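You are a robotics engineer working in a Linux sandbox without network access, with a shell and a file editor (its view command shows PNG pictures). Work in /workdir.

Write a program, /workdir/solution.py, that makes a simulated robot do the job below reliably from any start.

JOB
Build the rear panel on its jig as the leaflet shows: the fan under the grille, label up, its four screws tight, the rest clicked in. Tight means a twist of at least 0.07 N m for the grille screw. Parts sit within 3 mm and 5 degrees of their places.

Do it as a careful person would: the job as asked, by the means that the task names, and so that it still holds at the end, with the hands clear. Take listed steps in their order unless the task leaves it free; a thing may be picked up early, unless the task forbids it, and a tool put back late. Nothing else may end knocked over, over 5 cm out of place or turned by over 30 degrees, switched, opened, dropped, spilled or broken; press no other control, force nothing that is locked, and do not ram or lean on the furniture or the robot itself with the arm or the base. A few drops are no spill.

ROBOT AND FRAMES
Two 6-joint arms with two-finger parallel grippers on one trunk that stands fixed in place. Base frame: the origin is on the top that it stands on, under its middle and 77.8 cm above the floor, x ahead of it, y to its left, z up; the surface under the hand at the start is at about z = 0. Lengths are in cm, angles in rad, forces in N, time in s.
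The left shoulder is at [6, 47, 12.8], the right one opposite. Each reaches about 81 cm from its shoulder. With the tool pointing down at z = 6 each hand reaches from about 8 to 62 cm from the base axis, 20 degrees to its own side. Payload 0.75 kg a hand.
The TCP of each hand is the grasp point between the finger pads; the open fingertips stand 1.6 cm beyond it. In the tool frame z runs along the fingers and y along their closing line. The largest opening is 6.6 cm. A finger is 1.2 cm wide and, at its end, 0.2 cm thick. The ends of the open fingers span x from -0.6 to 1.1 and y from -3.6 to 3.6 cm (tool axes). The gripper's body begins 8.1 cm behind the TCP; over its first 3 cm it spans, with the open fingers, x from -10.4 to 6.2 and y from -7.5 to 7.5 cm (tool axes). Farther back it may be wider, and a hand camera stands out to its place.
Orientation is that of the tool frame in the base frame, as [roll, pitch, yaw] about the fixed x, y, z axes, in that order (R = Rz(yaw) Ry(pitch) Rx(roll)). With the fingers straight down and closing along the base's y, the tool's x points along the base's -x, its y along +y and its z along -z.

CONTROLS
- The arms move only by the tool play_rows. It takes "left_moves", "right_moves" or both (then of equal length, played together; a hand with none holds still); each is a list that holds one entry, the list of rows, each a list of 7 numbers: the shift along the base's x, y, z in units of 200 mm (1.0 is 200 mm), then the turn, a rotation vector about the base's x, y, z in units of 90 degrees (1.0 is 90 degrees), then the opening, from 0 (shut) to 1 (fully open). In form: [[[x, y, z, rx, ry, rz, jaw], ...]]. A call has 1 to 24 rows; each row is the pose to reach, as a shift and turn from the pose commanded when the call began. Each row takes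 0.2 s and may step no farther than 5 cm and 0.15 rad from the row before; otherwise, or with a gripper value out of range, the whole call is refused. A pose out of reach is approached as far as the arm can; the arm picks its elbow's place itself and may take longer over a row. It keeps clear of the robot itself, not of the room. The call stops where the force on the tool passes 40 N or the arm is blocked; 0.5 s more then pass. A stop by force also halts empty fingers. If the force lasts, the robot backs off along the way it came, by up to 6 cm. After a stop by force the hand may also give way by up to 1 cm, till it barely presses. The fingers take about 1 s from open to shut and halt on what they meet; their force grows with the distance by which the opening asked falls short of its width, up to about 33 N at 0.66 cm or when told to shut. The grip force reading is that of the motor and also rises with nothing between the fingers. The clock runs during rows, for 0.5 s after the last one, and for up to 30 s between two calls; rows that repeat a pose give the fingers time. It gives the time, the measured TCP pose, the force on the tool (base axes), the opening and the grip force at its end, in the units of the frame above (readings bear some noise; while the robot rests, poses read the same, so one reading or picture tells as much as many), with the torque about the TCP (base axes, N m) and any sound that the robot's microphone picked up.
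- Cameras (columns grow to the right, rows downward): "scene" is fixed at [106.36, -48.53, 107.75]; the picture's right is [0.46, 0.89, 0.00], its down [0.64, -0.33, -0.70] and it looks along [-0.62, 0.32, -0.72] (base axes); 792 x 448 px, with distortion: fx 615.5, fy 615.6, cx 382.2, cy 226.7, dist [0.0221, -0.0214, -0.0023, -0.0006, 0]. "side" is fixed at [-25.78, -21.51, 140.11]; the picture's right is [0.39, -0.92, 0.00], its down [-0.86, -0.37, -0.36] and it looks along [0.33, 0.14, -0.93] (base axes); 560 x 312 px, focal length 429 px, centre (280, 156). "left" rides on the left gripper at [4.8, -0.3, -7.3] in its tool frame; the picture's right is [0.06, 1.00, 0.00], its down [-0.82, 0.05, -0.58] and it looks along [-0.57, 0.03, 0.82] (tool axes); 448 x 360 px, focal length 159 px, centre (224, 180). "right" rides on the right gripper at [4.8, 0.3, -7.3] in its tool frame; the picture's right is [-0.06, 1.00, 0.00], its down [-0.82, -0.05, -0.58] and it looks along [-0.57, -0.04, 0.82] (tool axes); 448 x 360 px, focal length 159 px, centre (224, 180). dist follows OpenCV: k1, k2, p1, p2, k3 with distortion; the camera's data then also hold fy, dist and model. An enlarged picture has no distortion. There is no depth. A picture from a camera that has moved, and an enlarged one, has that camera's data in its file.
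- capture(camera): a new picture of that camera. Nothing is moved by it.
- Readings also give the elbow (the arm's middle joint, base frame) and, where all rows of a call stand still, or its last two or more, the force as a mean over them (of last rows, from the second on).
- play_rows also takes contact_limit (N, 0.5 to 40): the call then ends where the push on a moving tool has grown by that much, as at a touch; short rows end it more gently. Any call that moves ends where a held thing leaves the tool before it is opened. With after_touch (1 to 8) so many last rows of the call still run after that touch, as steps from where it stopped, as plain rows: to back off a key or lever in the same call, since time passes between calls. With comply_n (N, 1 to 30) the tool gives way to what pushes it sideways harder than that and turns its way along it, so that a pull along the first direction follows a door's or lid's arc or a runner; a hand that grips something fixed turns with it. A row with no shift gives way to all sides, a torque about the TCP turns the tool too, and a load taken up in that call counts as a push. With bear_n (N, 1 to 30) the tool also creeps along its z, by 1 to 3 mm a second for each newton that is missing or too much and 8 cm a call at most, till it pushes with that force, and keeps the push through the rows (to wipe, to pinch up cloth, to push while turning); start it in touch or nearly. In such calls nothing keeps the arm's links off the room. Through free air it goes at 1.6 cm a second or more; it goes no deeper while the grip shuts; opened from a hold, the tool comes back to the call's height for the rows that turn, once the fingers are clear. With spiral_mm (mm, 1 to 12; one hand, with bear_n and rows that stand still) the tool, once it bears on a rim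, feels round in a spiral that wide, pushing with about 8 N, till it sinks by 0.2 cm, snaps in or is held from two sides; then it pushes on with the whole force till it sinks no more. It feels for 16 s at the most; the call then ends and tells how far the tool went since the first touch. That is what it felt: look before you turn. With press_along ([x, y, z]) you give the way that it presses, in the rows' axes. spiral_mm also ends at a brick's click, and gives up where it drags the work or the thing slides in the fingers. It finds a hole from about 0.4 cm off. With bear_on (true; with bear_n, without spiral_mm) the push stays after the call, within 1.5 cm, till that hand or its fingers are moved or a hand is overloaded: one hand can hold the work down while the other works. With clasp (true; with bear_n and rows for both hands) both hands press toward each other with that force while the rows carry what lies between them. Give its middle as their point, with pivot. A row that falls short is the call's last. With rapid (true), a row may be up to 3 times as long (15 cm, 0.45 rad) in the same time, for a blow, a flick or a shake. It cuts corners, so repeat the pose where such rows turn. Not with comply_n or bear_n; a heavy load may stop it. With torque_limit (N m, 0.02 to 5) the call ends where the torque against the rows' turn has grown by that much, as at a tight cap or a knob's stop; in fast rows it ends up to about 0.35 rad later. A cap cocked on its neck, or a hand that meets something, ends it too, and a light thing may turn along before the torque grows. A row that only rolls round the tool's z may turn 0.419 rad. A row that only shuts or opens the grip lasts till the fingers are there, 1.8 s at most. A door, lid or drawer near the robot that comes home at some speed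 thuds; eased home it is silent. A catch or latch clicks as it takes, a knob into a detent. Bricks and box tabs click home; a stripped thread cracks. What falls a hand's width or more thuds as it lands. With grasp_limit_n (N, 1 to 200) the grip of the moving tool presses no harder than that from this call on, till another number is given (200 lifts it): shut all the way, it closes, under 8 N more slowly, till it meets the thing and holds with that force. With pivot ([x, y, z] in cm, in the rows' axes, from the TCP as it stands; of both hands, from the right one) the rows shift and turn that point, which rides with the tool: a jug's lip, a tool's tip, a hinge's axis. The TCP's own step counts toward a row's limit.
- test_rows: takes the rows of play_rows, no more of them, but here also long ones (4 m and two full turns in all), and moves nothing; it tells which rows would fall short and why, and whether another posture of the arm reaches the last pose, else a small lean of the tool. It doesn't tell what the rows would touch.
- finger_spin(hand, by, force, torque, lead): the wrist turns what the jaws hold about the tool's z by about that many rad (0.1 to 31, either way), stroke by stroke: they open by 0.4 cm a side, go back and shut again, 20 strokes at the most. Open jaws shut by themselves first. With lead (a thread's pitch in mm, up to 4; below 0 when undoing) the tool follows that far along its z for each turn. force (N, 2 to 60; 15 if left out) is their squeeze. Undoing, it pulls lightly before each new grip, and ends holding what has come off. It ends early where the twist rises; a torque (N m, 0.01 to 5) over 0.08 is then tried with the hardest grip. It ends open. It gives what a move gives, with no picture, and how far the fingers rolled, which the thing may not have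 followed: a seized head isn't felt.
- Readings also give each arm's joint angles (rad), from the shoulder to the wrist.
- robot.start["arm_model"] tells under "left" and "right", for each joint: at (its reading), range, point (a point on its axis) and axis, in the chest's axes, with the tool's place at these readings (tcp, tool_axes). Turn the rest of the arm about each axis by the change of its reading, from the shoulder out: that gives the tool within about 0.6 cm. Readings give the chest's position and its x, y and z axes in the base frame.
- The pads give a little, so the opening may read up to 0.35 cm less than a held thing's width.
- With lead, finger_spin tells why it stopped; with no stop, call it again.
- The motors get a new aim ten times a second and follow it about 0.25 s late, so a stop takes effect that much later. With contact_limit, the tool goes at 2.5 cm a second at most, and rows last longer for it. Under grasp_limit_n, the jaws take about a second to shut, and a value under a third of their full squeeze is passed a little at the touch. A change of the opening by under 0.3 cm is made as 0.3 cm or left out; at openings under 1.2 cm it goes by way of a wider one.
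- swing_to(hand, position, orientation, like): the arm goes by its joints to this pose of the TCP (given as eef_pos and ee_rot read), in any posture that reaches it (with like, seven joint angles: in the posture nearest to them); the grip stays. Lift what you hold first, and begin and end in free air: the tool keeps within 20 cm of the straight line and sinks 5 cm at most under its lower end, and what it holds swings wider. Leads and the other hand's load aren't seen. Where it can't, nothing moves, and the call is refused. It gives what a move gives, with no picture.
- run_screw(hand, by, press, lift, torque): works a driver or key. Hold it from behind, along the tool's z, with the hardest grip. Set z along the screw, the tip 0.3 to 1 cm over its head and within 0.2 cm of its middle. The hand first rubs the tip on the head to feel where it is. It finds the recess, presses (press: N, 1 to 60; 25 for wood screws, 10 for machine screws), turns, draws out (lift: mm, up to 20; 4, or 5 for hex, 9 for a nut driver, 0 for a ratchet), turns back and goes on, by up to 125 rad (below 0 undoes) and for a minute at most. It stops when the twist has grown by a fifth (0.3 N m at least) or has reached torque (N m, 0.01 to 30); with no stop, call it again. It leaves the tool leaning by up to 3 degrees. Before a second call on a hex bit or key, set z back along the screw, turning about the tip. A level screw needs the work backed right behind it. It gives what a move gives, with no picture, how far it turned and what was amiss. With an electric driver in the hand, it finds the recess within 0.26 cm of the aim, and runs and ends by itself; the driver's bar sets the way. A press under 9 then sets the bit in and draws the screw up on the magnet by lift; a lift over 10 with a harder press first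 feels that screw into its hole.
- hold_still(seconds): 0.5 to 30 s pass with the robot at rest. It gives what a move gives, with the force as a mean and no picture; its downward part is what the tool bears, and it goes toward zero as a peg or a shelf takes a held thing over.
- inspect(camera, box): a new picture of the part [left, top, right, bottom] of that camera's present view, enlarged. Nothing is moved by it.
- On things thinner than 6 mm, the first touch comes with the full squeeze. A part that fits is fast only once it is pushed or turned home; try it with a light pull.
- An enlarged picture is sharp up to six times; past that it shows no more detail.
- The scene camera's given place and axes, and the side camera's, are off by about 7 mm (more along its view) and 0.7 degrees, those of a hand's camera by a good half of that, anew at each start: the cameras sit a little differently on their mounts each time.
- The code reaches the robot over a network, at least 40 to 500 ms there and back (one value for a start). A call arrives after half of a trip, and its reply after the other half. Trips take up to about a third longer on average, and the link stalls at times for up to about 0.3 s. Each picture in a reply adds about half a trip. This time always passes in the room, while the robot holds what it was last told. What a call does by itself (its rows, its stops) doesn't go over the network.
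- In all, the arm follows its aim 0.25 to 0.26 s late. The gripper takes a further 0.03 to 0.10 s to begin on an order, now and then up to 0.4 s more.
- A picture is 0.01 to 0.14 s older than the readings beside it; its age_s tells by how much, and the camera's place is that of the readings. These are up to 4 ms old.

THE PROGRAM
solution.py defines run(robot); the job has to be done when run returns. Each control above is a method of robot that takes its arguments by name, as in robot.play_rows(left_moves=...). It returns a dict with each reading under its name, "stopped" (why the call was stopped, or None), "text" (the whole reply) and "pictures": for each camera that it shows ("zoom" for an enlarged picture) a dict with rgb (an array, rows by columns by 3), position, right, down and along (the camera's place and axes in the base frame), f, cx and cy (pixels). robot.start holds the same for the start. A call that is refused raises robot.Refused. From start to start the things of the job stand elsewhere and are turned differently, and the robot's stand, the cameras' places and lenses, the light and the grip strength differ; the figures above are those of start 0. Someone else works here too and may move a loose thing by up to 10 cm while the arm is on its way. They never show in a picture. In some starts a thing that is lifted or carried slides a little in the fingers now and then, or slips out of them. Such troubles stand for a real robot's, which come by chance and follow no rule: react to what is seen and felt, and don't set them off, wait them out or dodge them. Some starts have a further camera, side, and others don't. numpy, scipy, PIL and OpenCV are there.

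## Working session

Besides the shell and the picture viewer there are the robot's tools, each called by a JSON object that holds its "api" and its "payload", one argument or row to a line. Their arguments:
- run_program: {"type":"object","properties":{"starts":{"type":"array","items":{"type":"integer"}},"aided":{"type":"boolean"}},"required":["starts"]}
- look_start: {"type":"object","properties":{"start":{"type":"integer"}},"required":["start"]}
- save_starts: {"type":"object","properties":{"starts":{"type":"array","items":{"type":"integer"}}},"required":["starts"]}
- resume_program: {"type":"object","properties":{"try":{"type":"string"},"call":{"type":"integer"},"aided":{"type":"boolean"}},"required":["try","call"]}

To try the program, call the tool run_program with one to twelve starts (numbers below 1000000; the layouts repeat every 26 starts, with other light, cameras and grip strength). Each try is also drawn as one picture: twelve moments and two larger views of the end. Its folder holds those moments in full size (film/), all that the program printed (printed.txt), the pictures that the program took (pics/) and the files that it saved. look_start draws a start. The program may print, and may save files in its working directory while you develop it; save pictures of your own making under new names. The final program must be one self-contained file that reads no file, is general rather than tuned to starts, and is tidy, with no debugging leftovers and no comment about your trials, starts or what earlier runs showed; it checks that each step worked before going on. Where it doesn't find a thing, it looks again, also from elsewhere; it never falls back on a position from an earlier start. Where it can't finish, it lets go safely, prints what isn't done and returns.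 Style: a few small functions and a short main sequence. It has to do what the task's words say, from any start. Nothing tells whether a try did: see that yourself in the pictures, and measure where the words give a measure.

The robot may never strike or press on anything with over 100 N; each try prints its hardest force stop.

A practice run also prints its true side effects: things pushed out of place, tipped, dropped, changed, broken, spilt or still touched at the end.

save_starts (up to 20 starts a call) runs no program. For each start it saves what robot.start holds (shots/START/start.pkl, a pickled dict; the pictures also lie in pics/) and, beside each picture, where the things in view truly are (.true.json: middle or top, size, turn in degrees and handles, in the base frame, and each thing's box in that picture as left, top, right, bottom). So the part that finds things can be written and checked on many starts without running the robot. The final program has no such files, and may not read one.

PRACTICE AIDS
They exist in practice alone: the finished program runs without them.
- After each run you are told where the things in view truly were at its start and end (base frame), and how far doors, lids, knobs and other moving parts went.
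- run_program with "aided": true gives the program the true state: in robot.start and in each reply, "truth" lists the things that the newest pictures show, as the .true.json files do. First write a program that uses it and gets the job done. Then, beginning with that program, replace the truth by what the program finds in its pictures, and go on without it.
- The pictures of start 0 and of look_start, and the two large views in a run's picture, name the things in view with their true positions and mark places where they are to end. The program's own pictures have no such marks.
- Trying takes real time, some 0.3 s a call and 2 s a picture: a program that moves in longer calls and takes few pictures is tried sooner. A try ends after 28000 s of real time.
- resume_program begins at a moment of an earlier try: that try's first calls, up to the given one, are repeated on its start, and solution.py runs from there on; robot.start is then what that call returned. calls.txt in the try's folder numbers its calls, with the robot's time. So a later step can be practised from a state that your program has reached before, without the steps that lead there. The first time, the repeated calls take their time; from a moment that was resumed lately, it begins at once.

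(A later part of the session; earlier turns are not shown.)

{"api": "run_program", "payload": {
  "starts": [12,13,14,15,16,17,18,19,20,21,22,23],
  "aided": true
}}

```text
start 12: the program ran to its end; ended at 2548 s after 1365 calls; force stops 1, the hardest at 40 N; side effects: none; picture: runs/068_start12/film.png
truly, at the start (base frame, cm): exhaust fan middle [31.0, 36.0, 1.3], turned -161.0 degrees; rear panel middle [40.9, -2.9, 0.8], turned -83.0 degrees; grille screw middle [28.1, -7.6, 1.4], turned -169.0 degrees; grille screw middle [22.3, -4.8, 1.4], turned -5.0 degrees; grille screw middle [17.9, -14.6, 0.4], turned -125.0 degrees; power inlet middle [41.1, 18.5, 1.3], turned 26.0 degrees; snap-in rocker middle [61.8, 18.8, 0.8], turned 155.0 degrees; port blank middle [30.7, 24.4, 0.9], turned -94.0 degrees; grommet middle [26.3, -25.6, 0.7], turned -52.0 degrees; grommet middle [9.4, -5.7, 0.7], turned -77.0 degrees; slot blank middle [17.4, 27.3, 0.9], turned 157.0 degrees; slot blank middle [28.9, 45.6, 0.9], turned 146.0 degrees; slot blank middle [41.2, 34.1, 0.9], turned 7.0 degrees; slot blank middle [9.8, 10.2, 0.9], turned -145.0 degrees; exhaust fan rotor middle [31.0, 36.0, 1.2], turned to 0.0 degrees (shut 0.0, open 360.0); cross screwdriver middle [34.5, -28.6, 10.1], turned -90.0 degrees
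truly, at the end (base frame, cm): exhaust fan middle [25.8, 6.0, 2.3], turned -90.0 degrees; rear panel middle [25.8, -2.0, 4.3], turned -90.0 degrees; power inlet middle [23.8, 12.0, 3.1], turned -90.0 degrees; snap-in rocker middle [27.9, 12.0, 3.4], turned -90.0 degrees; port blank middle [23.7, -4.2, 4.0], turned -90.0 degrees; grommet middle [28.2, -6.4, 3.7], turned 153.0 degrees; grommet middle [28.2, -2.0, 3.7], turned -58.0 degrees; slot blank middle [25.8, -13.0, 4.0], turned 90.0 degrees; slot blank middle [25.8, -17.0, 4.0], turned -90.0 degrees; slot blank middle [25.8, -15.0, 4.0], turned -90.0 degrees; slot blank middle [25.8, -10.9, 4.0], turned -90.0 degrees; electric cross screwdriver middle [34.4, -37.3, 15.9], turned -90.0 degrees; way bar (green end pushed in: it drives in; red: o middle [33.9, -37.3, 10.8], slid to 0.5 (shut -0.5, open 0.5); cross screwdriver middle [34.5, -28.6, 10.1], turned -90.0 degrees; electric cross screwdriver shaft middle [34.5, -37.3, 5.5], turned to 0.0 degrees (shut 0.0, open 360.0)
truly, parts that move: exhaust fan rotor turns from 0 (shut) to 360 (open) degrees: 0 at the start, -0.1 to 2.5 on the way, 2.2 at the end; way bar (green end pushed in: it drives in; red: o slides from -5 (shut) to 5 (open) mm: 5 at the start, 5 to 5 on the way, 5 at the end; electric cross screwdriver shaft turns from 0 (shut) to 360 (open) degrees: 0 at the start, 0 to 0 on the way, 0 at the end
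[1073] fit grommet 1: row 1 steps farther than a row can; nothing moved
[1365] The rear panel is built.
[1365] real 1379 s, 1365 calls

start 13: the program ran to its end; ended at 2513 s after 1340 calls; force stops 0; side effects: none; picture: runs/068_start13/film.png
truly, at the start (base frame, cm): exhaust fan middle [17.9, 14.6, 1.3], turned 96.0 degrees; rear panel middle [36.7, -8.7, 0.8], turned -90.0 degrees; grille screw middle [22.8, -34.0, 0.4], turned -61.0 degrees; grille screw middle [24.4, -21.7, 1.4], turned 9.0 degrees; grille screw middle [11.9, -14.9, 0.4], turned 10.0 degrees; grille screw middle [10.6, -21.1, 0.4], turned 86.0 degrees; power inlet middle [16.0, 32.7, 1.3], turned -161.0 degrees; snap-in rocker middle [35.0, 21.8, 0.8], turned 63.0 degrees; port blank middle [49.4, 26.2, 0.9], turned 103.0 degrees; grommet middle [5.2, -10.3, 0.7], turned 31.0 degrees; grommet middle [21.1, -27.8, 0.7], turned 143.0 degrees; slot blank middle [8.8, -1.3, 0.9], turned -13.0 degrees; slot blank middle [27.7, 19.6, 0.9], turned -33.0 degrees; slot blank middle [5.7, 18.0, 0.9], turned -78.0 degrees; slot blank middle [37.6, 14.8, 0.9], turned 77.0 degrees; rear panel leaflet middle [55.4, -8.1, 13.3], turned -95.0 degrees
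truly, at the end (base frame, cm): exhaust fan middle [20.8, 1.0, 2.3], turned -90.0 degrees; rear panel middle [20.8, -7.0, 4.3], turned -90.0 degrees; power inlet middle [18.8, 7.0, 3.1], turned -91.0 degrees; snap-in rocker middle [22.9, 7.0, 3.4], turned -90.0 degrees; port blank middle [18.7, -9.2, 4.0], turned 90.0 degrees; grommet middle [23.2, -7.0, 3.7], turned 72.0 degrees; grommet middle [23.2, -11.4, 3.7], turned 159.0 degrees; slot blank middle [20.8, -15.9, 4.0], turned -90.0 degrees; slot blank middle [20.8, -19.9, 4.0], turned 90.0 degrees; slot blank middle [20.8, -22.0, 4.0], turned 90.0 degrees; slot blank middle [20.8, -17.9, 4.0], turned 90.0 degrees; electric cross screwdriver middle [29.4, -42.3, 15.9], turned -90.0 degrees; way bar (green end pushed in: it drives in; red: o middle [28.9, -42.3, 10.8], slid to 0.5 (shut -0.5, open 0.5); cross screwdriver middle [29.5, -33.6, 10.1], turned -90.0 degrees; electric cross screwdriver shaft middle [29.5, -42.3, 5.5], turned to 0.0 degrees (shut 0.0, open 360.0)
truly, parts that move: exhaust fan rotor turns from 0 (shut) to 360 (open) degrees: 1.7 at the start, 0.9 to 1.7 on the way, 1.3 at the end; way bar (green end pushed in: it drives in; red: o slides from -5 (shut) to 5 (open) mm: 5 at the start, 5 to 5 on the way, 5 at the end; electric cross screwdriver shaft turns from 0 (shut) to 360 (open) degrees: 0 at the start, 0 to 0 on the way, 0 at the end
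[182] clear the jig: the screw is not where it was
[1340] The rear panel is built.
[1340] real 1362 s, 1340 calls

start 14: the program ran to its end; ended at 2220 s after 1275 calls; force stops 0; side effects: none; picture: runs/068_start14/film.png
truly, at the start (base frame, cm): exhaust fan middle [33.5, 34.3, 1.3], turned -77.0 degrees; rear panel middle [42.0, 8.3, 0.8], turned -87.0 degrees; grille screw middle [41.3, -11.8, 0.4], turned -118.0 degrees; grille screw middle [27.4, -19.7, 0.4], turned 126.0 degrees; power inlet middle [11.5, 24.3, 1.3], turned 49.0 degrees; snap-in rocker middle [47.4, 35.4, 0.8], turned -162.0 degrees; port blank middle [41.1, 33.1, 0.9], turned -89.0 degrees; grommet middle [25.4, -13.0, 0.7], turned 103.0 degrees; grommet middle [15.5, -6.0, 0.7], turned 144.0 degrees; slot blank middle [43.0, 50.1, 0.9], turned -35.0 degrees; slot blank middle [20.5, 42.5, 0.9], turned 112.0 degrees; slot blank middle [16.1, 31.4, 0.9], turned -43.0 degrees; slot blank middle [17.7, 55.5, 0.9], turned 168.0 degrees; electric cross screwdriver middle [34.4, -27.3, 15.9], turned -90.0 degrees; way bar (green end pushed in: it drives in; red: o middle [33.9, -27.3, 10.8], slid to 0.5 (shut -0.5, open 0.5); electric cross screwdriver shaft middle [34.5, -27.3, 5.5], turned to 0.0 degrees (shut 0.0, open 360.0)
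truly, at the end (base frame, cm): exhaust fan middle [25.8, 16.0, 2.3], turned -90.0 degrees; rear panel middle [25.8, 8.0, 4.3], turned -90.0 degrees; power inlet middle [23.8, 22.0, 3.1], turned -90.0 degrees; snap-in rocker middle [27.9, 22.0, 3.4], turned -90.0 degrees; port blank middle [23.7, 5.8, 4.0], turned -90.0 degrees; grommet middle [28.2, 3.6, 3.7], turned -178.0 degrees; grommet middle [28.2, 8.0, 3.7], turned -109.0 degrees; slot blank middle [25.8, -5.0, 4.0], turned 90.0 degrees; slot blank middle [25.8, -3.0, 4.0], turned -90.0 degrees; slot blank middle [25.8, -0.9, 4.0], turned 90.0 degrees; slot blank middle [25.8, -7.0, 4.0], turned -90.0 degrees; electric cross screwdriver middle [34.4, -27.3, 15.9], turned -90.0 degrees; way bar (green end pushed in: it drives in; red: o middle [33.9, -27.3, 10.8], slid to 0.5 (shut -0.5, open 0.5); cross screwdriver middle [34.5, -18.6, 10.1], turned -90.0 degrees; divider middle [24.0, -76.5, 4.4], turned -90.0 degrees; divider middle [24.0, -80.1, 4.4], turned -90.0 degrees
truly, parts that move: way bar (green end pushed in: it drives in; red: o slides from -5 (shut) to 5 (open) mm: 5 at the start, 5 to 5 on the way, 5 at the end; electric cross screwdriver shaft turns from 0 (shut) to 360 (open) degrees: 0 at the start, 0 to 0 on the way, 0 at the end; exhaust fan rotor turns from 0 (shut) to 360 (open) degrees: 0 at the start, -1.8 to 0.1 on the way, -1.4 at the end
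[343] fit screw 3: the screw is not where it was
[1275] The rear panel is built.
[1275] real 1229 s, 1275 calls

start 15: the program ran to its end; ended at 2003 s after 1157 calls; force stops 0; side effects: none; picture: runs/068_start15/film.png
truly, at the start (base frame, cm): exhaust fan middle [19.0, 58.2, 1.3], turned 8.0 degrees; rear panel middle [40.6, 6.8, 0.8], turned -91.0 degrees; grille screw middle [2.4, -12.9, 0.4], turned -58.0 degrees; grille screw middle [23.2, 2.4, 1.4], turned -63.0 degrees; power inlet middle [41.3, 48.0, 1.3], turned 0.0 degrees; snap-in rocker middle [11.4, 24.7, 0.8], turned -101.0 degrees; port blank middle [41.2, 35.0, 0.9], turned -90.0 degrees; grommet middle [7.4, -22.6, 0.7], turned 145.0 degrees; grommet middle [11.9, -1.3, 0.7], turned -176.0 degrees; slot blank middle [30.2, 31.9, 0.9], turned -101.0 degrees; slot blank middle [13.6, 32.4, 0.9], turned -155.0 degrees; slot blank middle [32.4, 44.7, 0.9], turned 14.0 degrees; slot blank middle [49.6, 43.7, 0.9], turned 106.0 degrees; electric cross screwdriver middle [34.4, -27.3, 15.9], turned -90.0 degrees; way bar (green end pushed in: it drives in; red: o middle [33.9, -27.3, 10.8], slid to 0.5 (shut -0.5, open 0.5); electric cross screwdriver shaft middle [34.5, -27.3, 5.5], turned to 0.0 degrees (shut 0.0, open 360.0)
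truly, at the end (base frame, cm): exhaust fan middle [25.8, 16.0, 2.3], turned -90.0 degrees; rear panel middle [25.8, 8.0, 4.3], turned -90.0 degrees; power inlet middle [23.8, 22.0, 3.1], turned -89.0 degrees; snap-in rocker middle [27.9, 22.0, 3.4], turned -90.0 degrees; port blank middle [23.7, 5.8, 4.0], turned -90.0 degrees; grommet middle [28.2, 3.6, 3.7], turned 38.0 degrees; grommet middle [28.2, 8.0, 3.7], turned -129.0 degrees; slot blank middle [25.8, -0.9, 4.0], turned -90.0 degrees; slot blank middle [25.8, -2.9, 4.0], turned -90.0 degrees; slot blank middle [25.8, -4.9, 4.0], turned 90.0 degrees; slot blank middle [25.8, -7.0, 4.0], turned 90.0 degrees; electric cross screwdriver middle [34.4, -27.3, 15.9], turned -90.0 degrees; way bar (green end pushed in: it drives in; red: o middle [33.9, -27.3, 10.8], slid to 0.5 (shut -0.5, open 0.5); electric cross screwdriver shaft middle [34.5, -27.3, 5.5], turned to 0.0 degrees (shut 0.0, open 360.0); cross screwdriver middle [34.5, -18.6, 10.1], turned -90.0 degrees; divider middle [24.0, -76.5, 4.4], turned -90.0 degrees
truly, parts that move: way bar (green end pushed in: it drives in; red: o slides from -5 (shut) to 5 (open) mm: 5 at the start, 5 to 5 on the way, 5 at the end; electric cross screwdriver shaft turns from 0 (shut) to 360 (open) degrees: 0 at the start, 0 to 0 on the way, 0 at the end; exhaust fan rotor turns from 0 (shut) to 360 (open) degrees: 0 at the start, -0.1 to 1.2 on the way, 1.1 at the end
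[1157] The rear panel is built.
[1157] real 1172 s, 1157 calls

start 16: the program ran to its end; ended at 2184 s after 1234 calls; force stops 0; side effects: none; picture: runs/068_start16/film.png
truly, at the start (base frame, cm): exhaust fan middle [14.1, 16.7, 1.3], turned -35.0 degrees; rear panel middle [35.3, -2.8, 0.8], turned -93.0 degrees; grille screw middle [2.5, -11.5, 0.4], turned -94.0 degrees; grille screw middle [22.8, -12.9, 1.4], turned 170.0 degrees; grille screw middle [10.8, -24.1, 0.4], turned -145.0 degrees; grille screw middle [10.0, -28.1, 0.4], turned -34.0 degrees; power inlet middle [18.8, 34.6, 1.3], turned -101.0 degrees; snap-in rocker middle [-2.5, 17.2, 0.8], turned 28.0 degrees; port blank middle [40.1, 29.1, 0.9], turned -168.0 degrees; grommet middle [2.1, -21.9, 0.7], turned -58.0 degrees; grommet middle [0.5, -15.1, 0.7], turned -107.0 degrees; slot blank middle [26.9, 27.0, 0.9], turned 147.0 degrees; slot blank middle [27.6, 19.2, 0.9], turned -83.0 degrees; slot blank middle [2.5, 26.4, 0.9], turned -146.0 degrees; slot blank middle [31.6, 41.8, 0.9], turned -41.0 degrees; rear panel leaflet middle [55.2, -12.2, 13.3], turned -82.0 degrees
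truly, at the end (base frame, cm): exhaust fan middle [20.8, 1.0, 2.3], turned -90.0 degrees; rear panel middle [20.8, -7.0, 4.3], turned -90.0 degrees; grille screw middle [18.3, -1.5, 3.4], turned 136.0 degrees; power inlet middle [18.8, 7.0, 3.1], turned -91.0 degrees; snap-in rocker middle [22.9, 7.0, 3.4], turned -90.0 degrees; port blank middle [18.7, -9.2, 4.0], turned 90.0 degrees; grommet middle [23.2, -11.4, 3.7], turned -122.0 degrees; grommet middle [23.2, -7.0, 3.7], turned 172.0 degrees; slot blank middle [20.8, -17.9, 4.0], turned -90.0 degrees; slot blank middle [20.8, -15.9, 4.0], turned -90.0 degrees; slot blank middle [20.8, -19.9, 4.0], turned -90.0 degrees; slot blank middle [20.8, -22.0, 4.0], turned -90.0 degrees; electric cross screwdriver middle [29.4, -42.3, 15.9], turned -90.0 degrees; way bar (green end pushed in: it drives in; red: o middle [28.9, -42.3, 10.8], slid to 0.5 (shut -0.5, open 0.5); cross screwdriver middle [29.5, -33.6, 10.1], turned -90.0 degrees; electric cross screwdriver shaft middle [29.5, -42.3, 5.5], turned to 0.0 degrees (shut 0.0, open 360.0)
truly, parts that move: exhaust fan rotor turns from 0 (shut) to 360 (open) degrees: 0 at the start, -1 to 0.3 on the way, -0.9 at the end; way bar (green end pushed in: it drives in; red: o slides from -5 (shut) to 5 (open) mm: 5 at the start, 5 to 5 on the way, 5 at the end; electric cross screwdriver shaft turns from 0 (shut) to 360 (open) degrees: 0 at the start, 0 to 0 on the way, 0 at the end
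[170] clear the jig: the screw is not where it was
[1234] The rear panel is built.
[1234] real 1215 s, 1234 calls

start 17: the program ran to its end; ended at 2509 s after 1308 calls; force stops 1, the hardest at 40 N; side effects: none; picture: runs/068_start17/film.png
truly, at the start (base frame, cm): exhaust fan middle [18.1, 26.3, 1.3], turned -118.0 degrees; rear panel middle [34.9, -10.2, 0.8], turned -95.0 degrees; grille screw middle [9.2, -10.6, 0.4], turned 171.0 degrees; grille screw middle [19.4, -17.6, 1.4], turned -39.0 degrees; grille screw middle [3.6, -15.3, 0.4], turned 42.0 degrees; grille screw middle [4.8, -6.8, 0.4], turned 157.0 degrees; power inlet middle [8.8, 16.5, 1.3], turned 178.0 degrees; snap-in rocker middle [1.6, 35.0, 0.8], turned -118.0 degrees; port blank middle [38.9, 14.8, 0.9], turned -102.0 degrees; grommet middle [9.6, -4.2, 0.7], turned 40.0 degrees; grommet middle [8.7, -21.9, 0.7], turned 132.0 degrees; slot blank middle [21.1, 41.4, 0.9], turned -136.0 degrees; slot blank middle [55.1, 19.8, 0.9], turned -129.0 degrees; slot blank middle [23.0, 17.7, 0.9], turned 122.0 degrees; slot blank middle [29.4, 27.9, 0.9], turned 167.0 degrees; rear panel leaflet middle [53.6, -8.5, 13.3], turned -89.0 degrees
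truly, at the end (base frame, cm): exhaust fan middle [20.8, 1.0, 2.3], turned -90.0 degrees; rear panel middle [20.8, -7.0, 4.3], turned -90.0 degrees; grille screw middle [23.3, -1.5, 3.4], turned 114.0 degrees; grille screw middle [18.3, 3.5, 3.4], turned -130.0 degrees; grille screw middle [18.3, -1.5, 3.4], turned -130.0 degrees; grille screw middle [23.3, 3.5, 3.4], turned 63.0 degrees; power inlet middle [18.8, 7.0, 3.1], turned -89.0 degrees; snap-in rocker middle [22.9, 7.0, 3.4], turned -90.0 degrees; port blank middle [18.7, -9.2, 4.0], turned 90.0 degrees; grommet middle [23.2, -7.0, 3.7], turned 50.0 degrees; grommet middle [23.2, -11.4, 3.7], turned 84.0 degrees; slot blank middle [20.8, -22.0, 4.0], turned -90.0 degrees; slot blank middle [20.8, -19.9, 4.0], turned 90.0 degrees; slot blank middle [20.8, -15.9, 4.0], turned -90.0 degrees; slot blank middle [20.8, -17.9, 4.0], turned -90.0 degrees; electric cross screwdriver middle [29.4, -42.3, 15.9], turned -90.0 degrees
truly, parts that move: exhaust fan rotor turns from 0 (shut) to 360 (open) degrees: 0 at the start, -0.1 to 1 on the way, 0.7 at the end
[1308] The rear panel is built.
[1308] real 1358 s, 1308 calls

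start 18: the program ran to its end; ended at 2301 s after 1363 calls; force stops 0; side effects: none; picture: runs/068_start18/film.png
truly, at the start (base frame, cm): exhaust fan middle [32.3, 30.6, 1.3], turned -44.0 degrees; rear panel middle [42.1, 2.2, 0.8], turned -88.0 degrees; grille screw middle [18.2, -12.8, 0.4], turned -109.0 degrees; grille screw middle [14.6, -9.4, 0.4], turned -12.0 degrees; grille screw middle [5.8, -13.9, 0.4], turned -40.0 degrees; grille screw middle [33.6, -4.4, 0.4], turned -152.0 degrees; power inlet middle [13.8, 0.5, 1.3], turned 115.0 degrees; snap-in rocker middle [15.2, 22.8, 0.8], turned -31.0 degrees; port blank middle [33.7, 41.3, 0.9], turned -147.0 degrees; grommet middle [26.4, -34.2, 0.7], turned 27.0 degrees; grommet middle [12.7, -31.1, 0.7], turned 142.0 degrees; slot blank middle [29.7, 23.4, 0.9], turned 91.0 degrees; slot blank middle [55.4, 27.5, 0.9], turned -116.0 degrees; slot blank middle [9.1, 10.1, 0.9], turned 131.0 degrees; slot blank middle [45.1, 33.3, 0.9], turned -133.0 degrees; cross screwdriver middle [34.5, -28.6, 10.1], turned -90.0 degrees
truly, at the end (base frame, cm): exhaust fan middle [25.8, 6.0, 2.3], turned -90.0 degrees; rear panel middle [25.8, -2.0, 4.3], turned -90.0 degrees; grille screw middle [23.3, 3.5, 3.4], turned -102.0 degrees; power inlet middle [23.8, 12.0, 3.1], turned -90.0 degrees; snap-in rocker middle [27.9, 12.0, 3.4], turned -89.0 degrees; port blank middle [23.7, -4.2, 4.0], turned -90.0 degrees; grommet middle [28.2, -2.0, 3.7], turned -118.0 degrees; grommet middle [28.2, -6.4, 3.7], turned 115.0 degrees; slot blank middle [25.8, -12.9, 4.0], turned -90.0 degrees; slot blank middle [25.8, -14.9, 4.0], turned 90.0 degrees; slot blank middle [25.8, -10.9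, 4.0], turned 90.0 degrees; slot blank middle [25.8, -17.0, 4.0], turned 90.0 degrees; electric cross screwdriver middle [34.4, -37.3, 15.9], turned -90.0 degrees; way bar (green end pushed in: it drives in; red: o middle [33.9, -37.3, 10.8], slid to 0.5 (shut -0.5, open 0.5); cross screwdriver middle [34.5, -28.6, 10.1], turned -90.0 degrees
truly, parts that move: exhaust fan rotor turns from 0 (shut) to 360 (open) degrees: 0 at the start, -0.2 to 0.3 on the way, 0.2 at the end; way bar (green end pushed in: it drives in; red: o slides from -5 (shut) to 5 (open) mm: 5 at the start, 5 to 5 on the way, 5 at the end
[192] fit panel 1: the panel is not where it was
[302] fit screw 2: the screw is not where it was
[1363] The rear panel is built.
[1363] real 1284 s, 1363 calls

start 19: the program ran to its end; ended at 1153 s after 708 calls; force stops 0; side effects: rp screw2 is still touched; picture: runs/068_start19/film.png
truly, at the start (base frame, cm): exhaust fan middle [56.2, 26.4, 1.3], turned -104.0 degrees; rear panel middle [40.2, 5.0, 0.8], turned -94.0 degrees; grille screw middle [18.3, 11.1, 0.4], turned -114.0 degrees; grille screw middle [28.5, 1.0, 1.4], turned -117.0 degrees; grille screw middle [31.8, -9.1, 1.4], turned 141.0 degrees; grille screw middle [23.5, -3.2, 1.4], turned -37.0 degrees; power inlet middle [20.9, 33.3, 1.3], turned -33.0 degrees; snap-in rocker middle [13.9, 30.6, 0.8], turned 54.0 degrees; port blank middle [21.6, 43.4, 0.9], turned 91.0 degrees; grommet middle [14.9, -6.9, 0.7], turned 106.0 degrees; grommet middle [26.0, -18.5, 0.7], turned 84.0 degrees; slot blank middle [48.1, 33.3, 0.9], turned -79.0 degrees; slot blank middle [5.5, 12.4, 0.9], turned -6.0 degrees; slot blank middle [3.7, 31.8, 0.9], turned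 29.0 degrees; slot blank middle [35.6, 43.6, 0.9], turned 146.0 degrees; electric cross screwdriver middle [34.4, -32.3, 15.9], turned -90.0 degrees
truly, at the end (base frame, cm): exhaust fan middle [25.8, 11.0, 2.3], turned -90.0 degrees; rear panel middle [25.9, -1.5, 4.8], turned -90.0 degrees; grille screw middle [23.3, 13.5, 3.8], turned 5.0 degrees; grille screw middle [28.7, 8.6, 5.2], turned -173.0 degrees; grille screw middle [13.6, 16.0, 0.4], turned -3.0 degrees; power inlet middle [20.9, 33.3, 1.3], turned -33.0 degrees; snap-in rocker middle [13.9, 30.6, 0.8], turned 54.0 degrees; port blank middle [21.6, 43.4, 0.9], turned 91.0 degrees; grommet middle [14.9, -6.9, 0.7], turned 106.0 degrees; grommet middle [26.0, -18.5, 0.7], turned 84.0 degrees; slot blank middle [48.1, 33.3, 0.9], turned -79.0 degrees; slot blank middle [5.5, 12.4, 0.9], turned -6.0 degrees; slot blank middle [3.7, 31.8, 0.9], turned 29.0 degrees; slot blank middle [35.6, 43.6, 0.9], turned 146.0 degrees; exhaust fan rotor middle [25.8, 11.0, 2.2], turned to 0.2 degrees (shut 0.0, open 360.0); electric cross screwdriver middle [34.4, -32.3, 15.9], turned -90.0 degrees
truly, parts that move: exhaust fan rotor turns from 0 (shut) to 360 (open) degrees: 0 at the start, 0 to 0.2 on the way, 0.2 at the end
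[268] fit panel 1: the panel does not sit right
[298] fit panel 1: the panel does not sit right
[332] fit panel 1: the panel does not sit right
[367] fit panel 1: the panel does not sit right
[402] fit panel 1: the panel does not sit right
[519] fit screw 2: the screw is not where it was
[613] fit screw 2: the screw does not go in
[708] fit screw 2: the screw does not go in
[708] enough
[708] real 664 s, 708 calls

start 20: the program ran to its end; ended at 2463 s after 1251 calls; force stops 0; side effects: none; picture: runs/068_start20/film.png
truly, at the start (base frame, cm): exhaust fan middle [6.6, 13.7, 1.3], turned 81.0 degrees; rear panel middle [40.9, -3.4, 0.8], turned 95.0 degrees; grille screw middle [12.6, -33.4, 0.4], turned -117.0 degrees; grille screw middle [17.0, -16.5, 0.4], turned 34.0 degrees; grille screw middle [25.1, -26.5, 0.4], turned -130.0 degrees; grille screw middle [16.8, -20.0, 0.4], turned -60.0 degrees; power inlet middle [48.2, 31.5, 1.3], turned -106.0 degrees; snap-in rocker middle [23.7, 32.7, 0.8], turned -87.0 degrees; port blank middle [41.7, 25.1, 0.9], turned -78.0 degrees; grommet middle [5.0, -24.6, 0.7], turned -65.0 degrees; grommet middle [13.9, -3.9, 0.7], turned 107.0 degrees; slot blank middle [31.2, 24.7, 0.9], turned 97.0 degrees; slot blank middle [22.9, 23.6, 0.9], turned 20.0 degrees; slot blank middle [30.9, 33.6, 0.9], turned -15.0 degrees; slot blank middle [37.9, 44.7, 0.9], turned -133.0 degrees; cross screwdriver middle [34.5, -28.6, 10.1], turned -90.0 degrees
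truly, at the end (base frame, cm): exhaust fan middle [25.8, 6.0, 2.3], turned -90.0 degrees; rear panel middle [25.8, -2.0, 4.3], turned -90.0 degrees; power inlet middle [23.8, 12.0, 3.1], turned -89.0 degrees; snap-in rocker middle [27.9, 12.0, 3.4], turned -90.0 degrees; port blank middle [23.7, -4.2, 4.0], turned -90.0 degrees; grommet middle [28.2, -6.4, 3.7], turned -147.0 degrees; grommet middle [28.2, -2.0, 3.7], turned 57.0 degrees; slot blank middle [25.8, -12.9, 4.0], turned -90.0 degrees; slot blank middle [25.8, -10.9, 4.0], turned -90.0 degrees; slot blank middle [25.8, -15.0, 4.0], turned -90.0 degrees; slot blank middle [25.8, -17.0, 4.0], turned 90.0 degrees; electric cross screwdriver middle [34.4, -37.3, 15.9], turned -90.0 degrees; way bar (green end pushed in: it drives in; red: o middle [33.9, -37.3, 10.8], slid to 0.5 (shut -0.5, open 0.5); cross screwdriver middle [34.5, -28.6, 10.1], turned -90.0 degrees; electric cross screwdriver shaft middle [34.5, -37.3, 5.5], turned to 0.0 degrees (shut 0.0, open 360.0)
truly, parts that move: exhaust fan rotor turns from 0 (shut) to 360 (open) degrees: 0 at the start, -0.4 to 1.4 on the way, 1.4 at the end; way bar (green end pushed in: it drives in; red: o slides from -5 (shut) to 5 (open) mm: 5 at the start, 5 to 5 on the way, 5 at the end; electric cross screwdriver shaft turns from 0 (shut) to 360 (open) degrees: 0 at the start, 0 to 0 on the way, 0 at the end
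[1251] The rear panel is built.
[1251] real 1261 s, 1251 calls

start 21: the program ran to its end; ended at 2690 s after 1513 calls; force stops 1, the hardest at 40 N; side effects: none; picture: runs/068_start21/film.png
truly, at the start (base frame, cm): exhaust fan middle [5.0, 20.2, 1.3], turned 155.0 degrees; rear panel middle [39.0, -4.6, 0.8], turned -90.0 degrees; grille screw middle [24.8, -41.9, 0.4], turned -67.0 degrees; grille screw middle [27.1, 6.4, 1.4], turned -65.0 degrees; grille screw middle [26.4, -38.8, 0.4], turned -129.0 degrees; power inlet middle [14.2, 15.7, 1.3], turned 157.0 degrees; snap-in rocker middle [37.4, 20.3, 0.8], turned 156.0 degrees; port blank middle [34.5, 40.2, 0.9], turned 164.0 degrees; grommet middle [6.1, -25.0, 0.7], turned 126.0 degrees; grommet middle [15.3, -14.6, 0.7], turned -28.0 degrees; slot blank middle [13.1, 5.0, 0.9], turned -51.0 degrees; slot blank middle [59.6, 26.3, 0.9], turned -99.0 degrees; slot blank middle [22.4, 27.2, 0.9], turned -97.0 degrees; slot blank middle [49.2, 21.0, 0.9], turned 92.0 degrees; cross screwdriver middle [34.5, -28.6, 10.1], turned -90.0 degrees; electric cross screwdriver middle [34.4, -37.3, 15.9], turned -90.0 degrees
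truly, at the end (base frame, cm): exhaust fan middle [25.8, 6.0, 2.3], turned -90.0 degrees; rear panel middle [25.8, -2.0, 4.3], turned -90.0 degrees; power inlet middle [23.8, 12.0, 3.1], turned -89.0 degrees; snap-in rocker middle [27.9, 12.0, 3.4], turned -90.0 degrees; port blank middle [23.7, -4.2, 4.0], turned -90.0 degrees; grommet middle [28.2, -6.4, 3.7], turned 84.0 degrees; grommet middle [28.2, -2.0, 3.7], turned -96.0 degrees; slot blank middle [25.8, -10.9, 4.0], turned -90.0 degrees; slot blank middle [25.8, -17.0, 4.0], turned 90.0 degrees; slot blank middle [25.8, -13.0, 4.0], turned 90.0 degrees; slot blank middle [25.8, -15.0, 4.0], turned -90.0 degrees; electric cross screwdriver middle [34.4, -37.3, 15.9], turned -90.0 degrees; way bar (green end pushed in: it drives in; red: o middle [33.9, -37.3, 10.8], slid to 0.5 (shut -0.5, open 0.5); cross screwdriver middle [34.5, -28.6, 10.1], turned -90.0 degrees
truly, parts that move: way bar (green end pushed in: it drives in; red: o slides from -5 (shut) to 5 (open) mm: 5 at the start, 5 to 5 on the way, 5 at the end; exhaust fan rotor turns from 0 (shut) to 360 (open) degrees: 0 at the start, -0.9 to 0.1 on the way, -0.7 at the end; electric cross screwdriver shaft turns from 0 (shut) to 360 (open) degrees: 0 at the start, 0 to 0 on the way, 0 at the end
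[321] fit screw 2: the screw is not where it was
[450] fit screw 2: the screw does not go in
[592] fit screw 4: no clear way for the right arm
[592] fit screw 4: no clear way for the right arm
[592] fit screw 4: no clear way for the right arm
solution.py:1695: RuntimeWarning: invalid value encountered in arccos
  lean = lambda T: np.degrees(np.arccos(-(T @ G)[2, 2]))
[604] fit screw 4: no clear way for the right arm
[1513] The rear panel is built.
[1513] real 1446 s, 1513 calls

start 22: the program ran to its end; ended at 2622 s after 1472 calls; force stops 1, the hardest at 40 N; side effects: none; picture: runs/068_start22/film.png
truly, at the start (base frame, cm): exhaust fan middle [1.8, 13.5, 1.3], turned -61.0 degrees; rear panel middle [42.3, 0.4, 0.8], turned -91.0 degrees; grille screw middle [27.7, -14.0, 1.4], turned -113.0 degrees; grille screw middle [-1.2, -13.3, 0.4], turned -143.0 degrees; grille screw middle [20.8, 3.3, 1.4], turned -83.0 degrees; power inlet middle [32.0, 25.0, 1.3], turned 46.0 degrees; snap-in rocker middle [12.1, 2.2, 0.8], turned -33.0 degrees; port blank middle [15.8, 21.9, 0.9], turned -112.0 degrees; grommet middle [44.6, -20.3, 0.7], turned -84.0 degrees; grommet middle [22.0, -40.5, 0.7], turned 10.0 degrees; slot blank middle [36.9, 25.8, 0.9], turned -178.0 degrees; slot blank middle [49.0, 23.2, 0.9], turned 71.0 degrees; slot blank middle [38.7, 33.0, 0.9], turned -81.0 degrees; slot blank middle [18.4, 37.3, 0.9], turned -85.0 degrees; cross screwdriver middle [34.5, -28.6, 10.1], turned -90.0 degrees; electric cross screwdriver middle [34.4, -37.3, 15.9], turned -90.0 degrees
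truly, at the end (base frame, cm): exhaust fan middle [25.8, 6.0, 2.3], turned -90.0 degrees; rear panel middle [25.8, -2.0, 4.3], turned -90.0 degrees; power inlet middle [23.8, 12.0, 3.1], turned -90.0 degrees; snap-in rocker middle [27.9, 12.0, 3.4], turned -90.0 degrees; port blank middle [23.7, -4.2, 4.0], turned -90.0 degrees; grommet middle [28.2, -2.0, 3.7], turned -85.0 degrees; grommet middle [28.2, -6.4, 3.7], turned 0.0 degrees; slot blank middle [25.8, -10.9, 4.0], turned 90.0 degrees; slot blank middle [25.8, -12.9, 4.0], turned 90.0 degrees; slot blank middle [25.8, -15.0, 4.0], turned 90.0 degrees; slot blank middle [25.8, -17.0, 4.0], turned 90.0 degrees; electric cross screwdriver middle [34.4, -37.3, 15.9], turned -90.0 degrees; way bar (green end pushed in: it drives in; red: o middle [33.9, -37.3, 10.8], slid to 0.5 (shut -0.5, open 0.5); cross screwdriver middle [34.5, -28.6, 10.1], turned -90.0 degrees; electric cross screwdriver shaft middle [34.5, -37.3, 5.5], turned to 0.0 degrees (shut 0.0, open 360.0)
truly, parts that move: way bar (green end pushed in: it drives in; red: o slides from -5 (shut) to 5 (open) mm: 5 at the start, 5 to 5 on the way, 5 at the end; exhaust fan rotor turns from 0 (shut) to 360 (open) degrees: 0 at the start, -1.2 to 0.5 on the way, -0.5 at the end; electric cross screwdriver shaft turns from 0 (shut) to 360 (open) degrees: 0 at the start, 0 to 0 on the way, 0 at the end
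[1075] fit rocker 1: the rocker is not where it was
[1104] fit rocker 1: the rocker is not where it was
[1472] The rear panel is built.
[1472] real 1381 s, 1472 calls

start 23: the program ran to its end; ended at 2546 s after 1299 calls; force stops 0; side effects: none; picture: runs/068_start23/film.png
truly, at the start (base frame, cm): exhaust fan middle [37.7, 26.1, 1.3], turned -156.0 degrees; rear panel middle [41.6, -0.2, 0.8], turned -95.0 degrees; grille screw middle [40.5, -21.6, 0.4], turned -56.0 degrees; grille screw middle [6.1, -11.3, 0.4], turned 6.0 degrees; grille screw middle [16.9, -35.1, 0.4], turned 99.0 degrees; grille screw middle [22.5, -5.7, 1.4], turned 24.0 degrees; power inlet middle [7.2, 10.2, 1.3], turned -160.0 degrees; snap-in rocker middle [1.5, 35.5, 0.8], turned 5.0 degrees; port blank middle [49.8, 31.8, 0.9], turned 161.0 degrees; grommet middle [6.3, -4.3, 0.7], turned 175.0 degrees; grommet middle [9.6, -25.1, 0.7], turned 179.0 degrees; slot blank middle [40.7, 42.6, 0.9], turned -85.0 degrees; slot blank middle [22.7, 45.4, 0.9], turned -76.0 degrees; slot blank middle [2.2, 25.2, 0.9], turned -66.0 degrees; slot blank middle [15.4, 24.6, 0.9], turned 47.0 degrees; electric cross screwdriver middle [34.4, -37.3, 15.9], turned -90.0 degrees
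truly, at the end (base frame, cm): exhaust fan middle [25.8, 6.0, 2.3], turned -90.0 degrees; rear panel middle [25.8, -2.0, 4.3], turned -90.0 degrees; grille screw middle [28.3, 8.5, 3.4], turned 131.0 degrees; power inlet middle [23.8, 12.0, 3.1], turned -90.0 degrees; snap-in rocker middle [27.9, 12.0, 3.4], turned -90.0 degrees; port blank middle [23.7, -4.2, 4.0], turned 90.0 degrees; grommet middle [28.2, -2.0, 3.7], turned -126.0 degrees; grommet middle [28.2, -6.4, 3.7], turned 132.0 degrees; slot blank middle [25.8, -14.9, 4.0], turned 90.0 degrees; slot blank middle [25.8, -17.0, 4.0], turned 90.0 degrees; slot blank middle [25.8, -12.9, 4.0], turned -90.0 degrees; slot blank middle [25.8, -10.9, 4.0], turned -90.0 degrees; electric cross screwdriver middle [34.4, -37.3, 15.9], turned -90.0 degrees; way bar (green end pushed in: it drives in; red: o middle [33.9, -37.3, 10.8], slid to 0.5 (shut -0.5, open 0.5); cross screwdriver middle [34.5, -28.6, 10.1], turned -90.0 degrees; electric cross screwdriver shaft middle [34.5, -37.3, 5.5], turned to 0.0 degrees (shut 0.0, open 360.0)
truly, parts that move: exhaust fan rotor turns from 0 (shut) to 360 (open) degrees: 0 at the start, -0.4 to 1.1 on the way, 0.7 at the end; way bar (green end pushed in: it drives in; red: o slides from -5 (shut) to 5 (open) mm: 5 at the start, 5 to 5 on the way, 5 at the end; electric cross screwdriver shaft turns from 0 (shut) to 360 (open) degrees: 0 at the start, 0 to 0 on the way, 0 at the end
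[974] fit grommet 1: row 1 steps farther than a row can; nothing moved
[1299] The rear panel is built.
[1299] real 1314 s, 1299 calls
```

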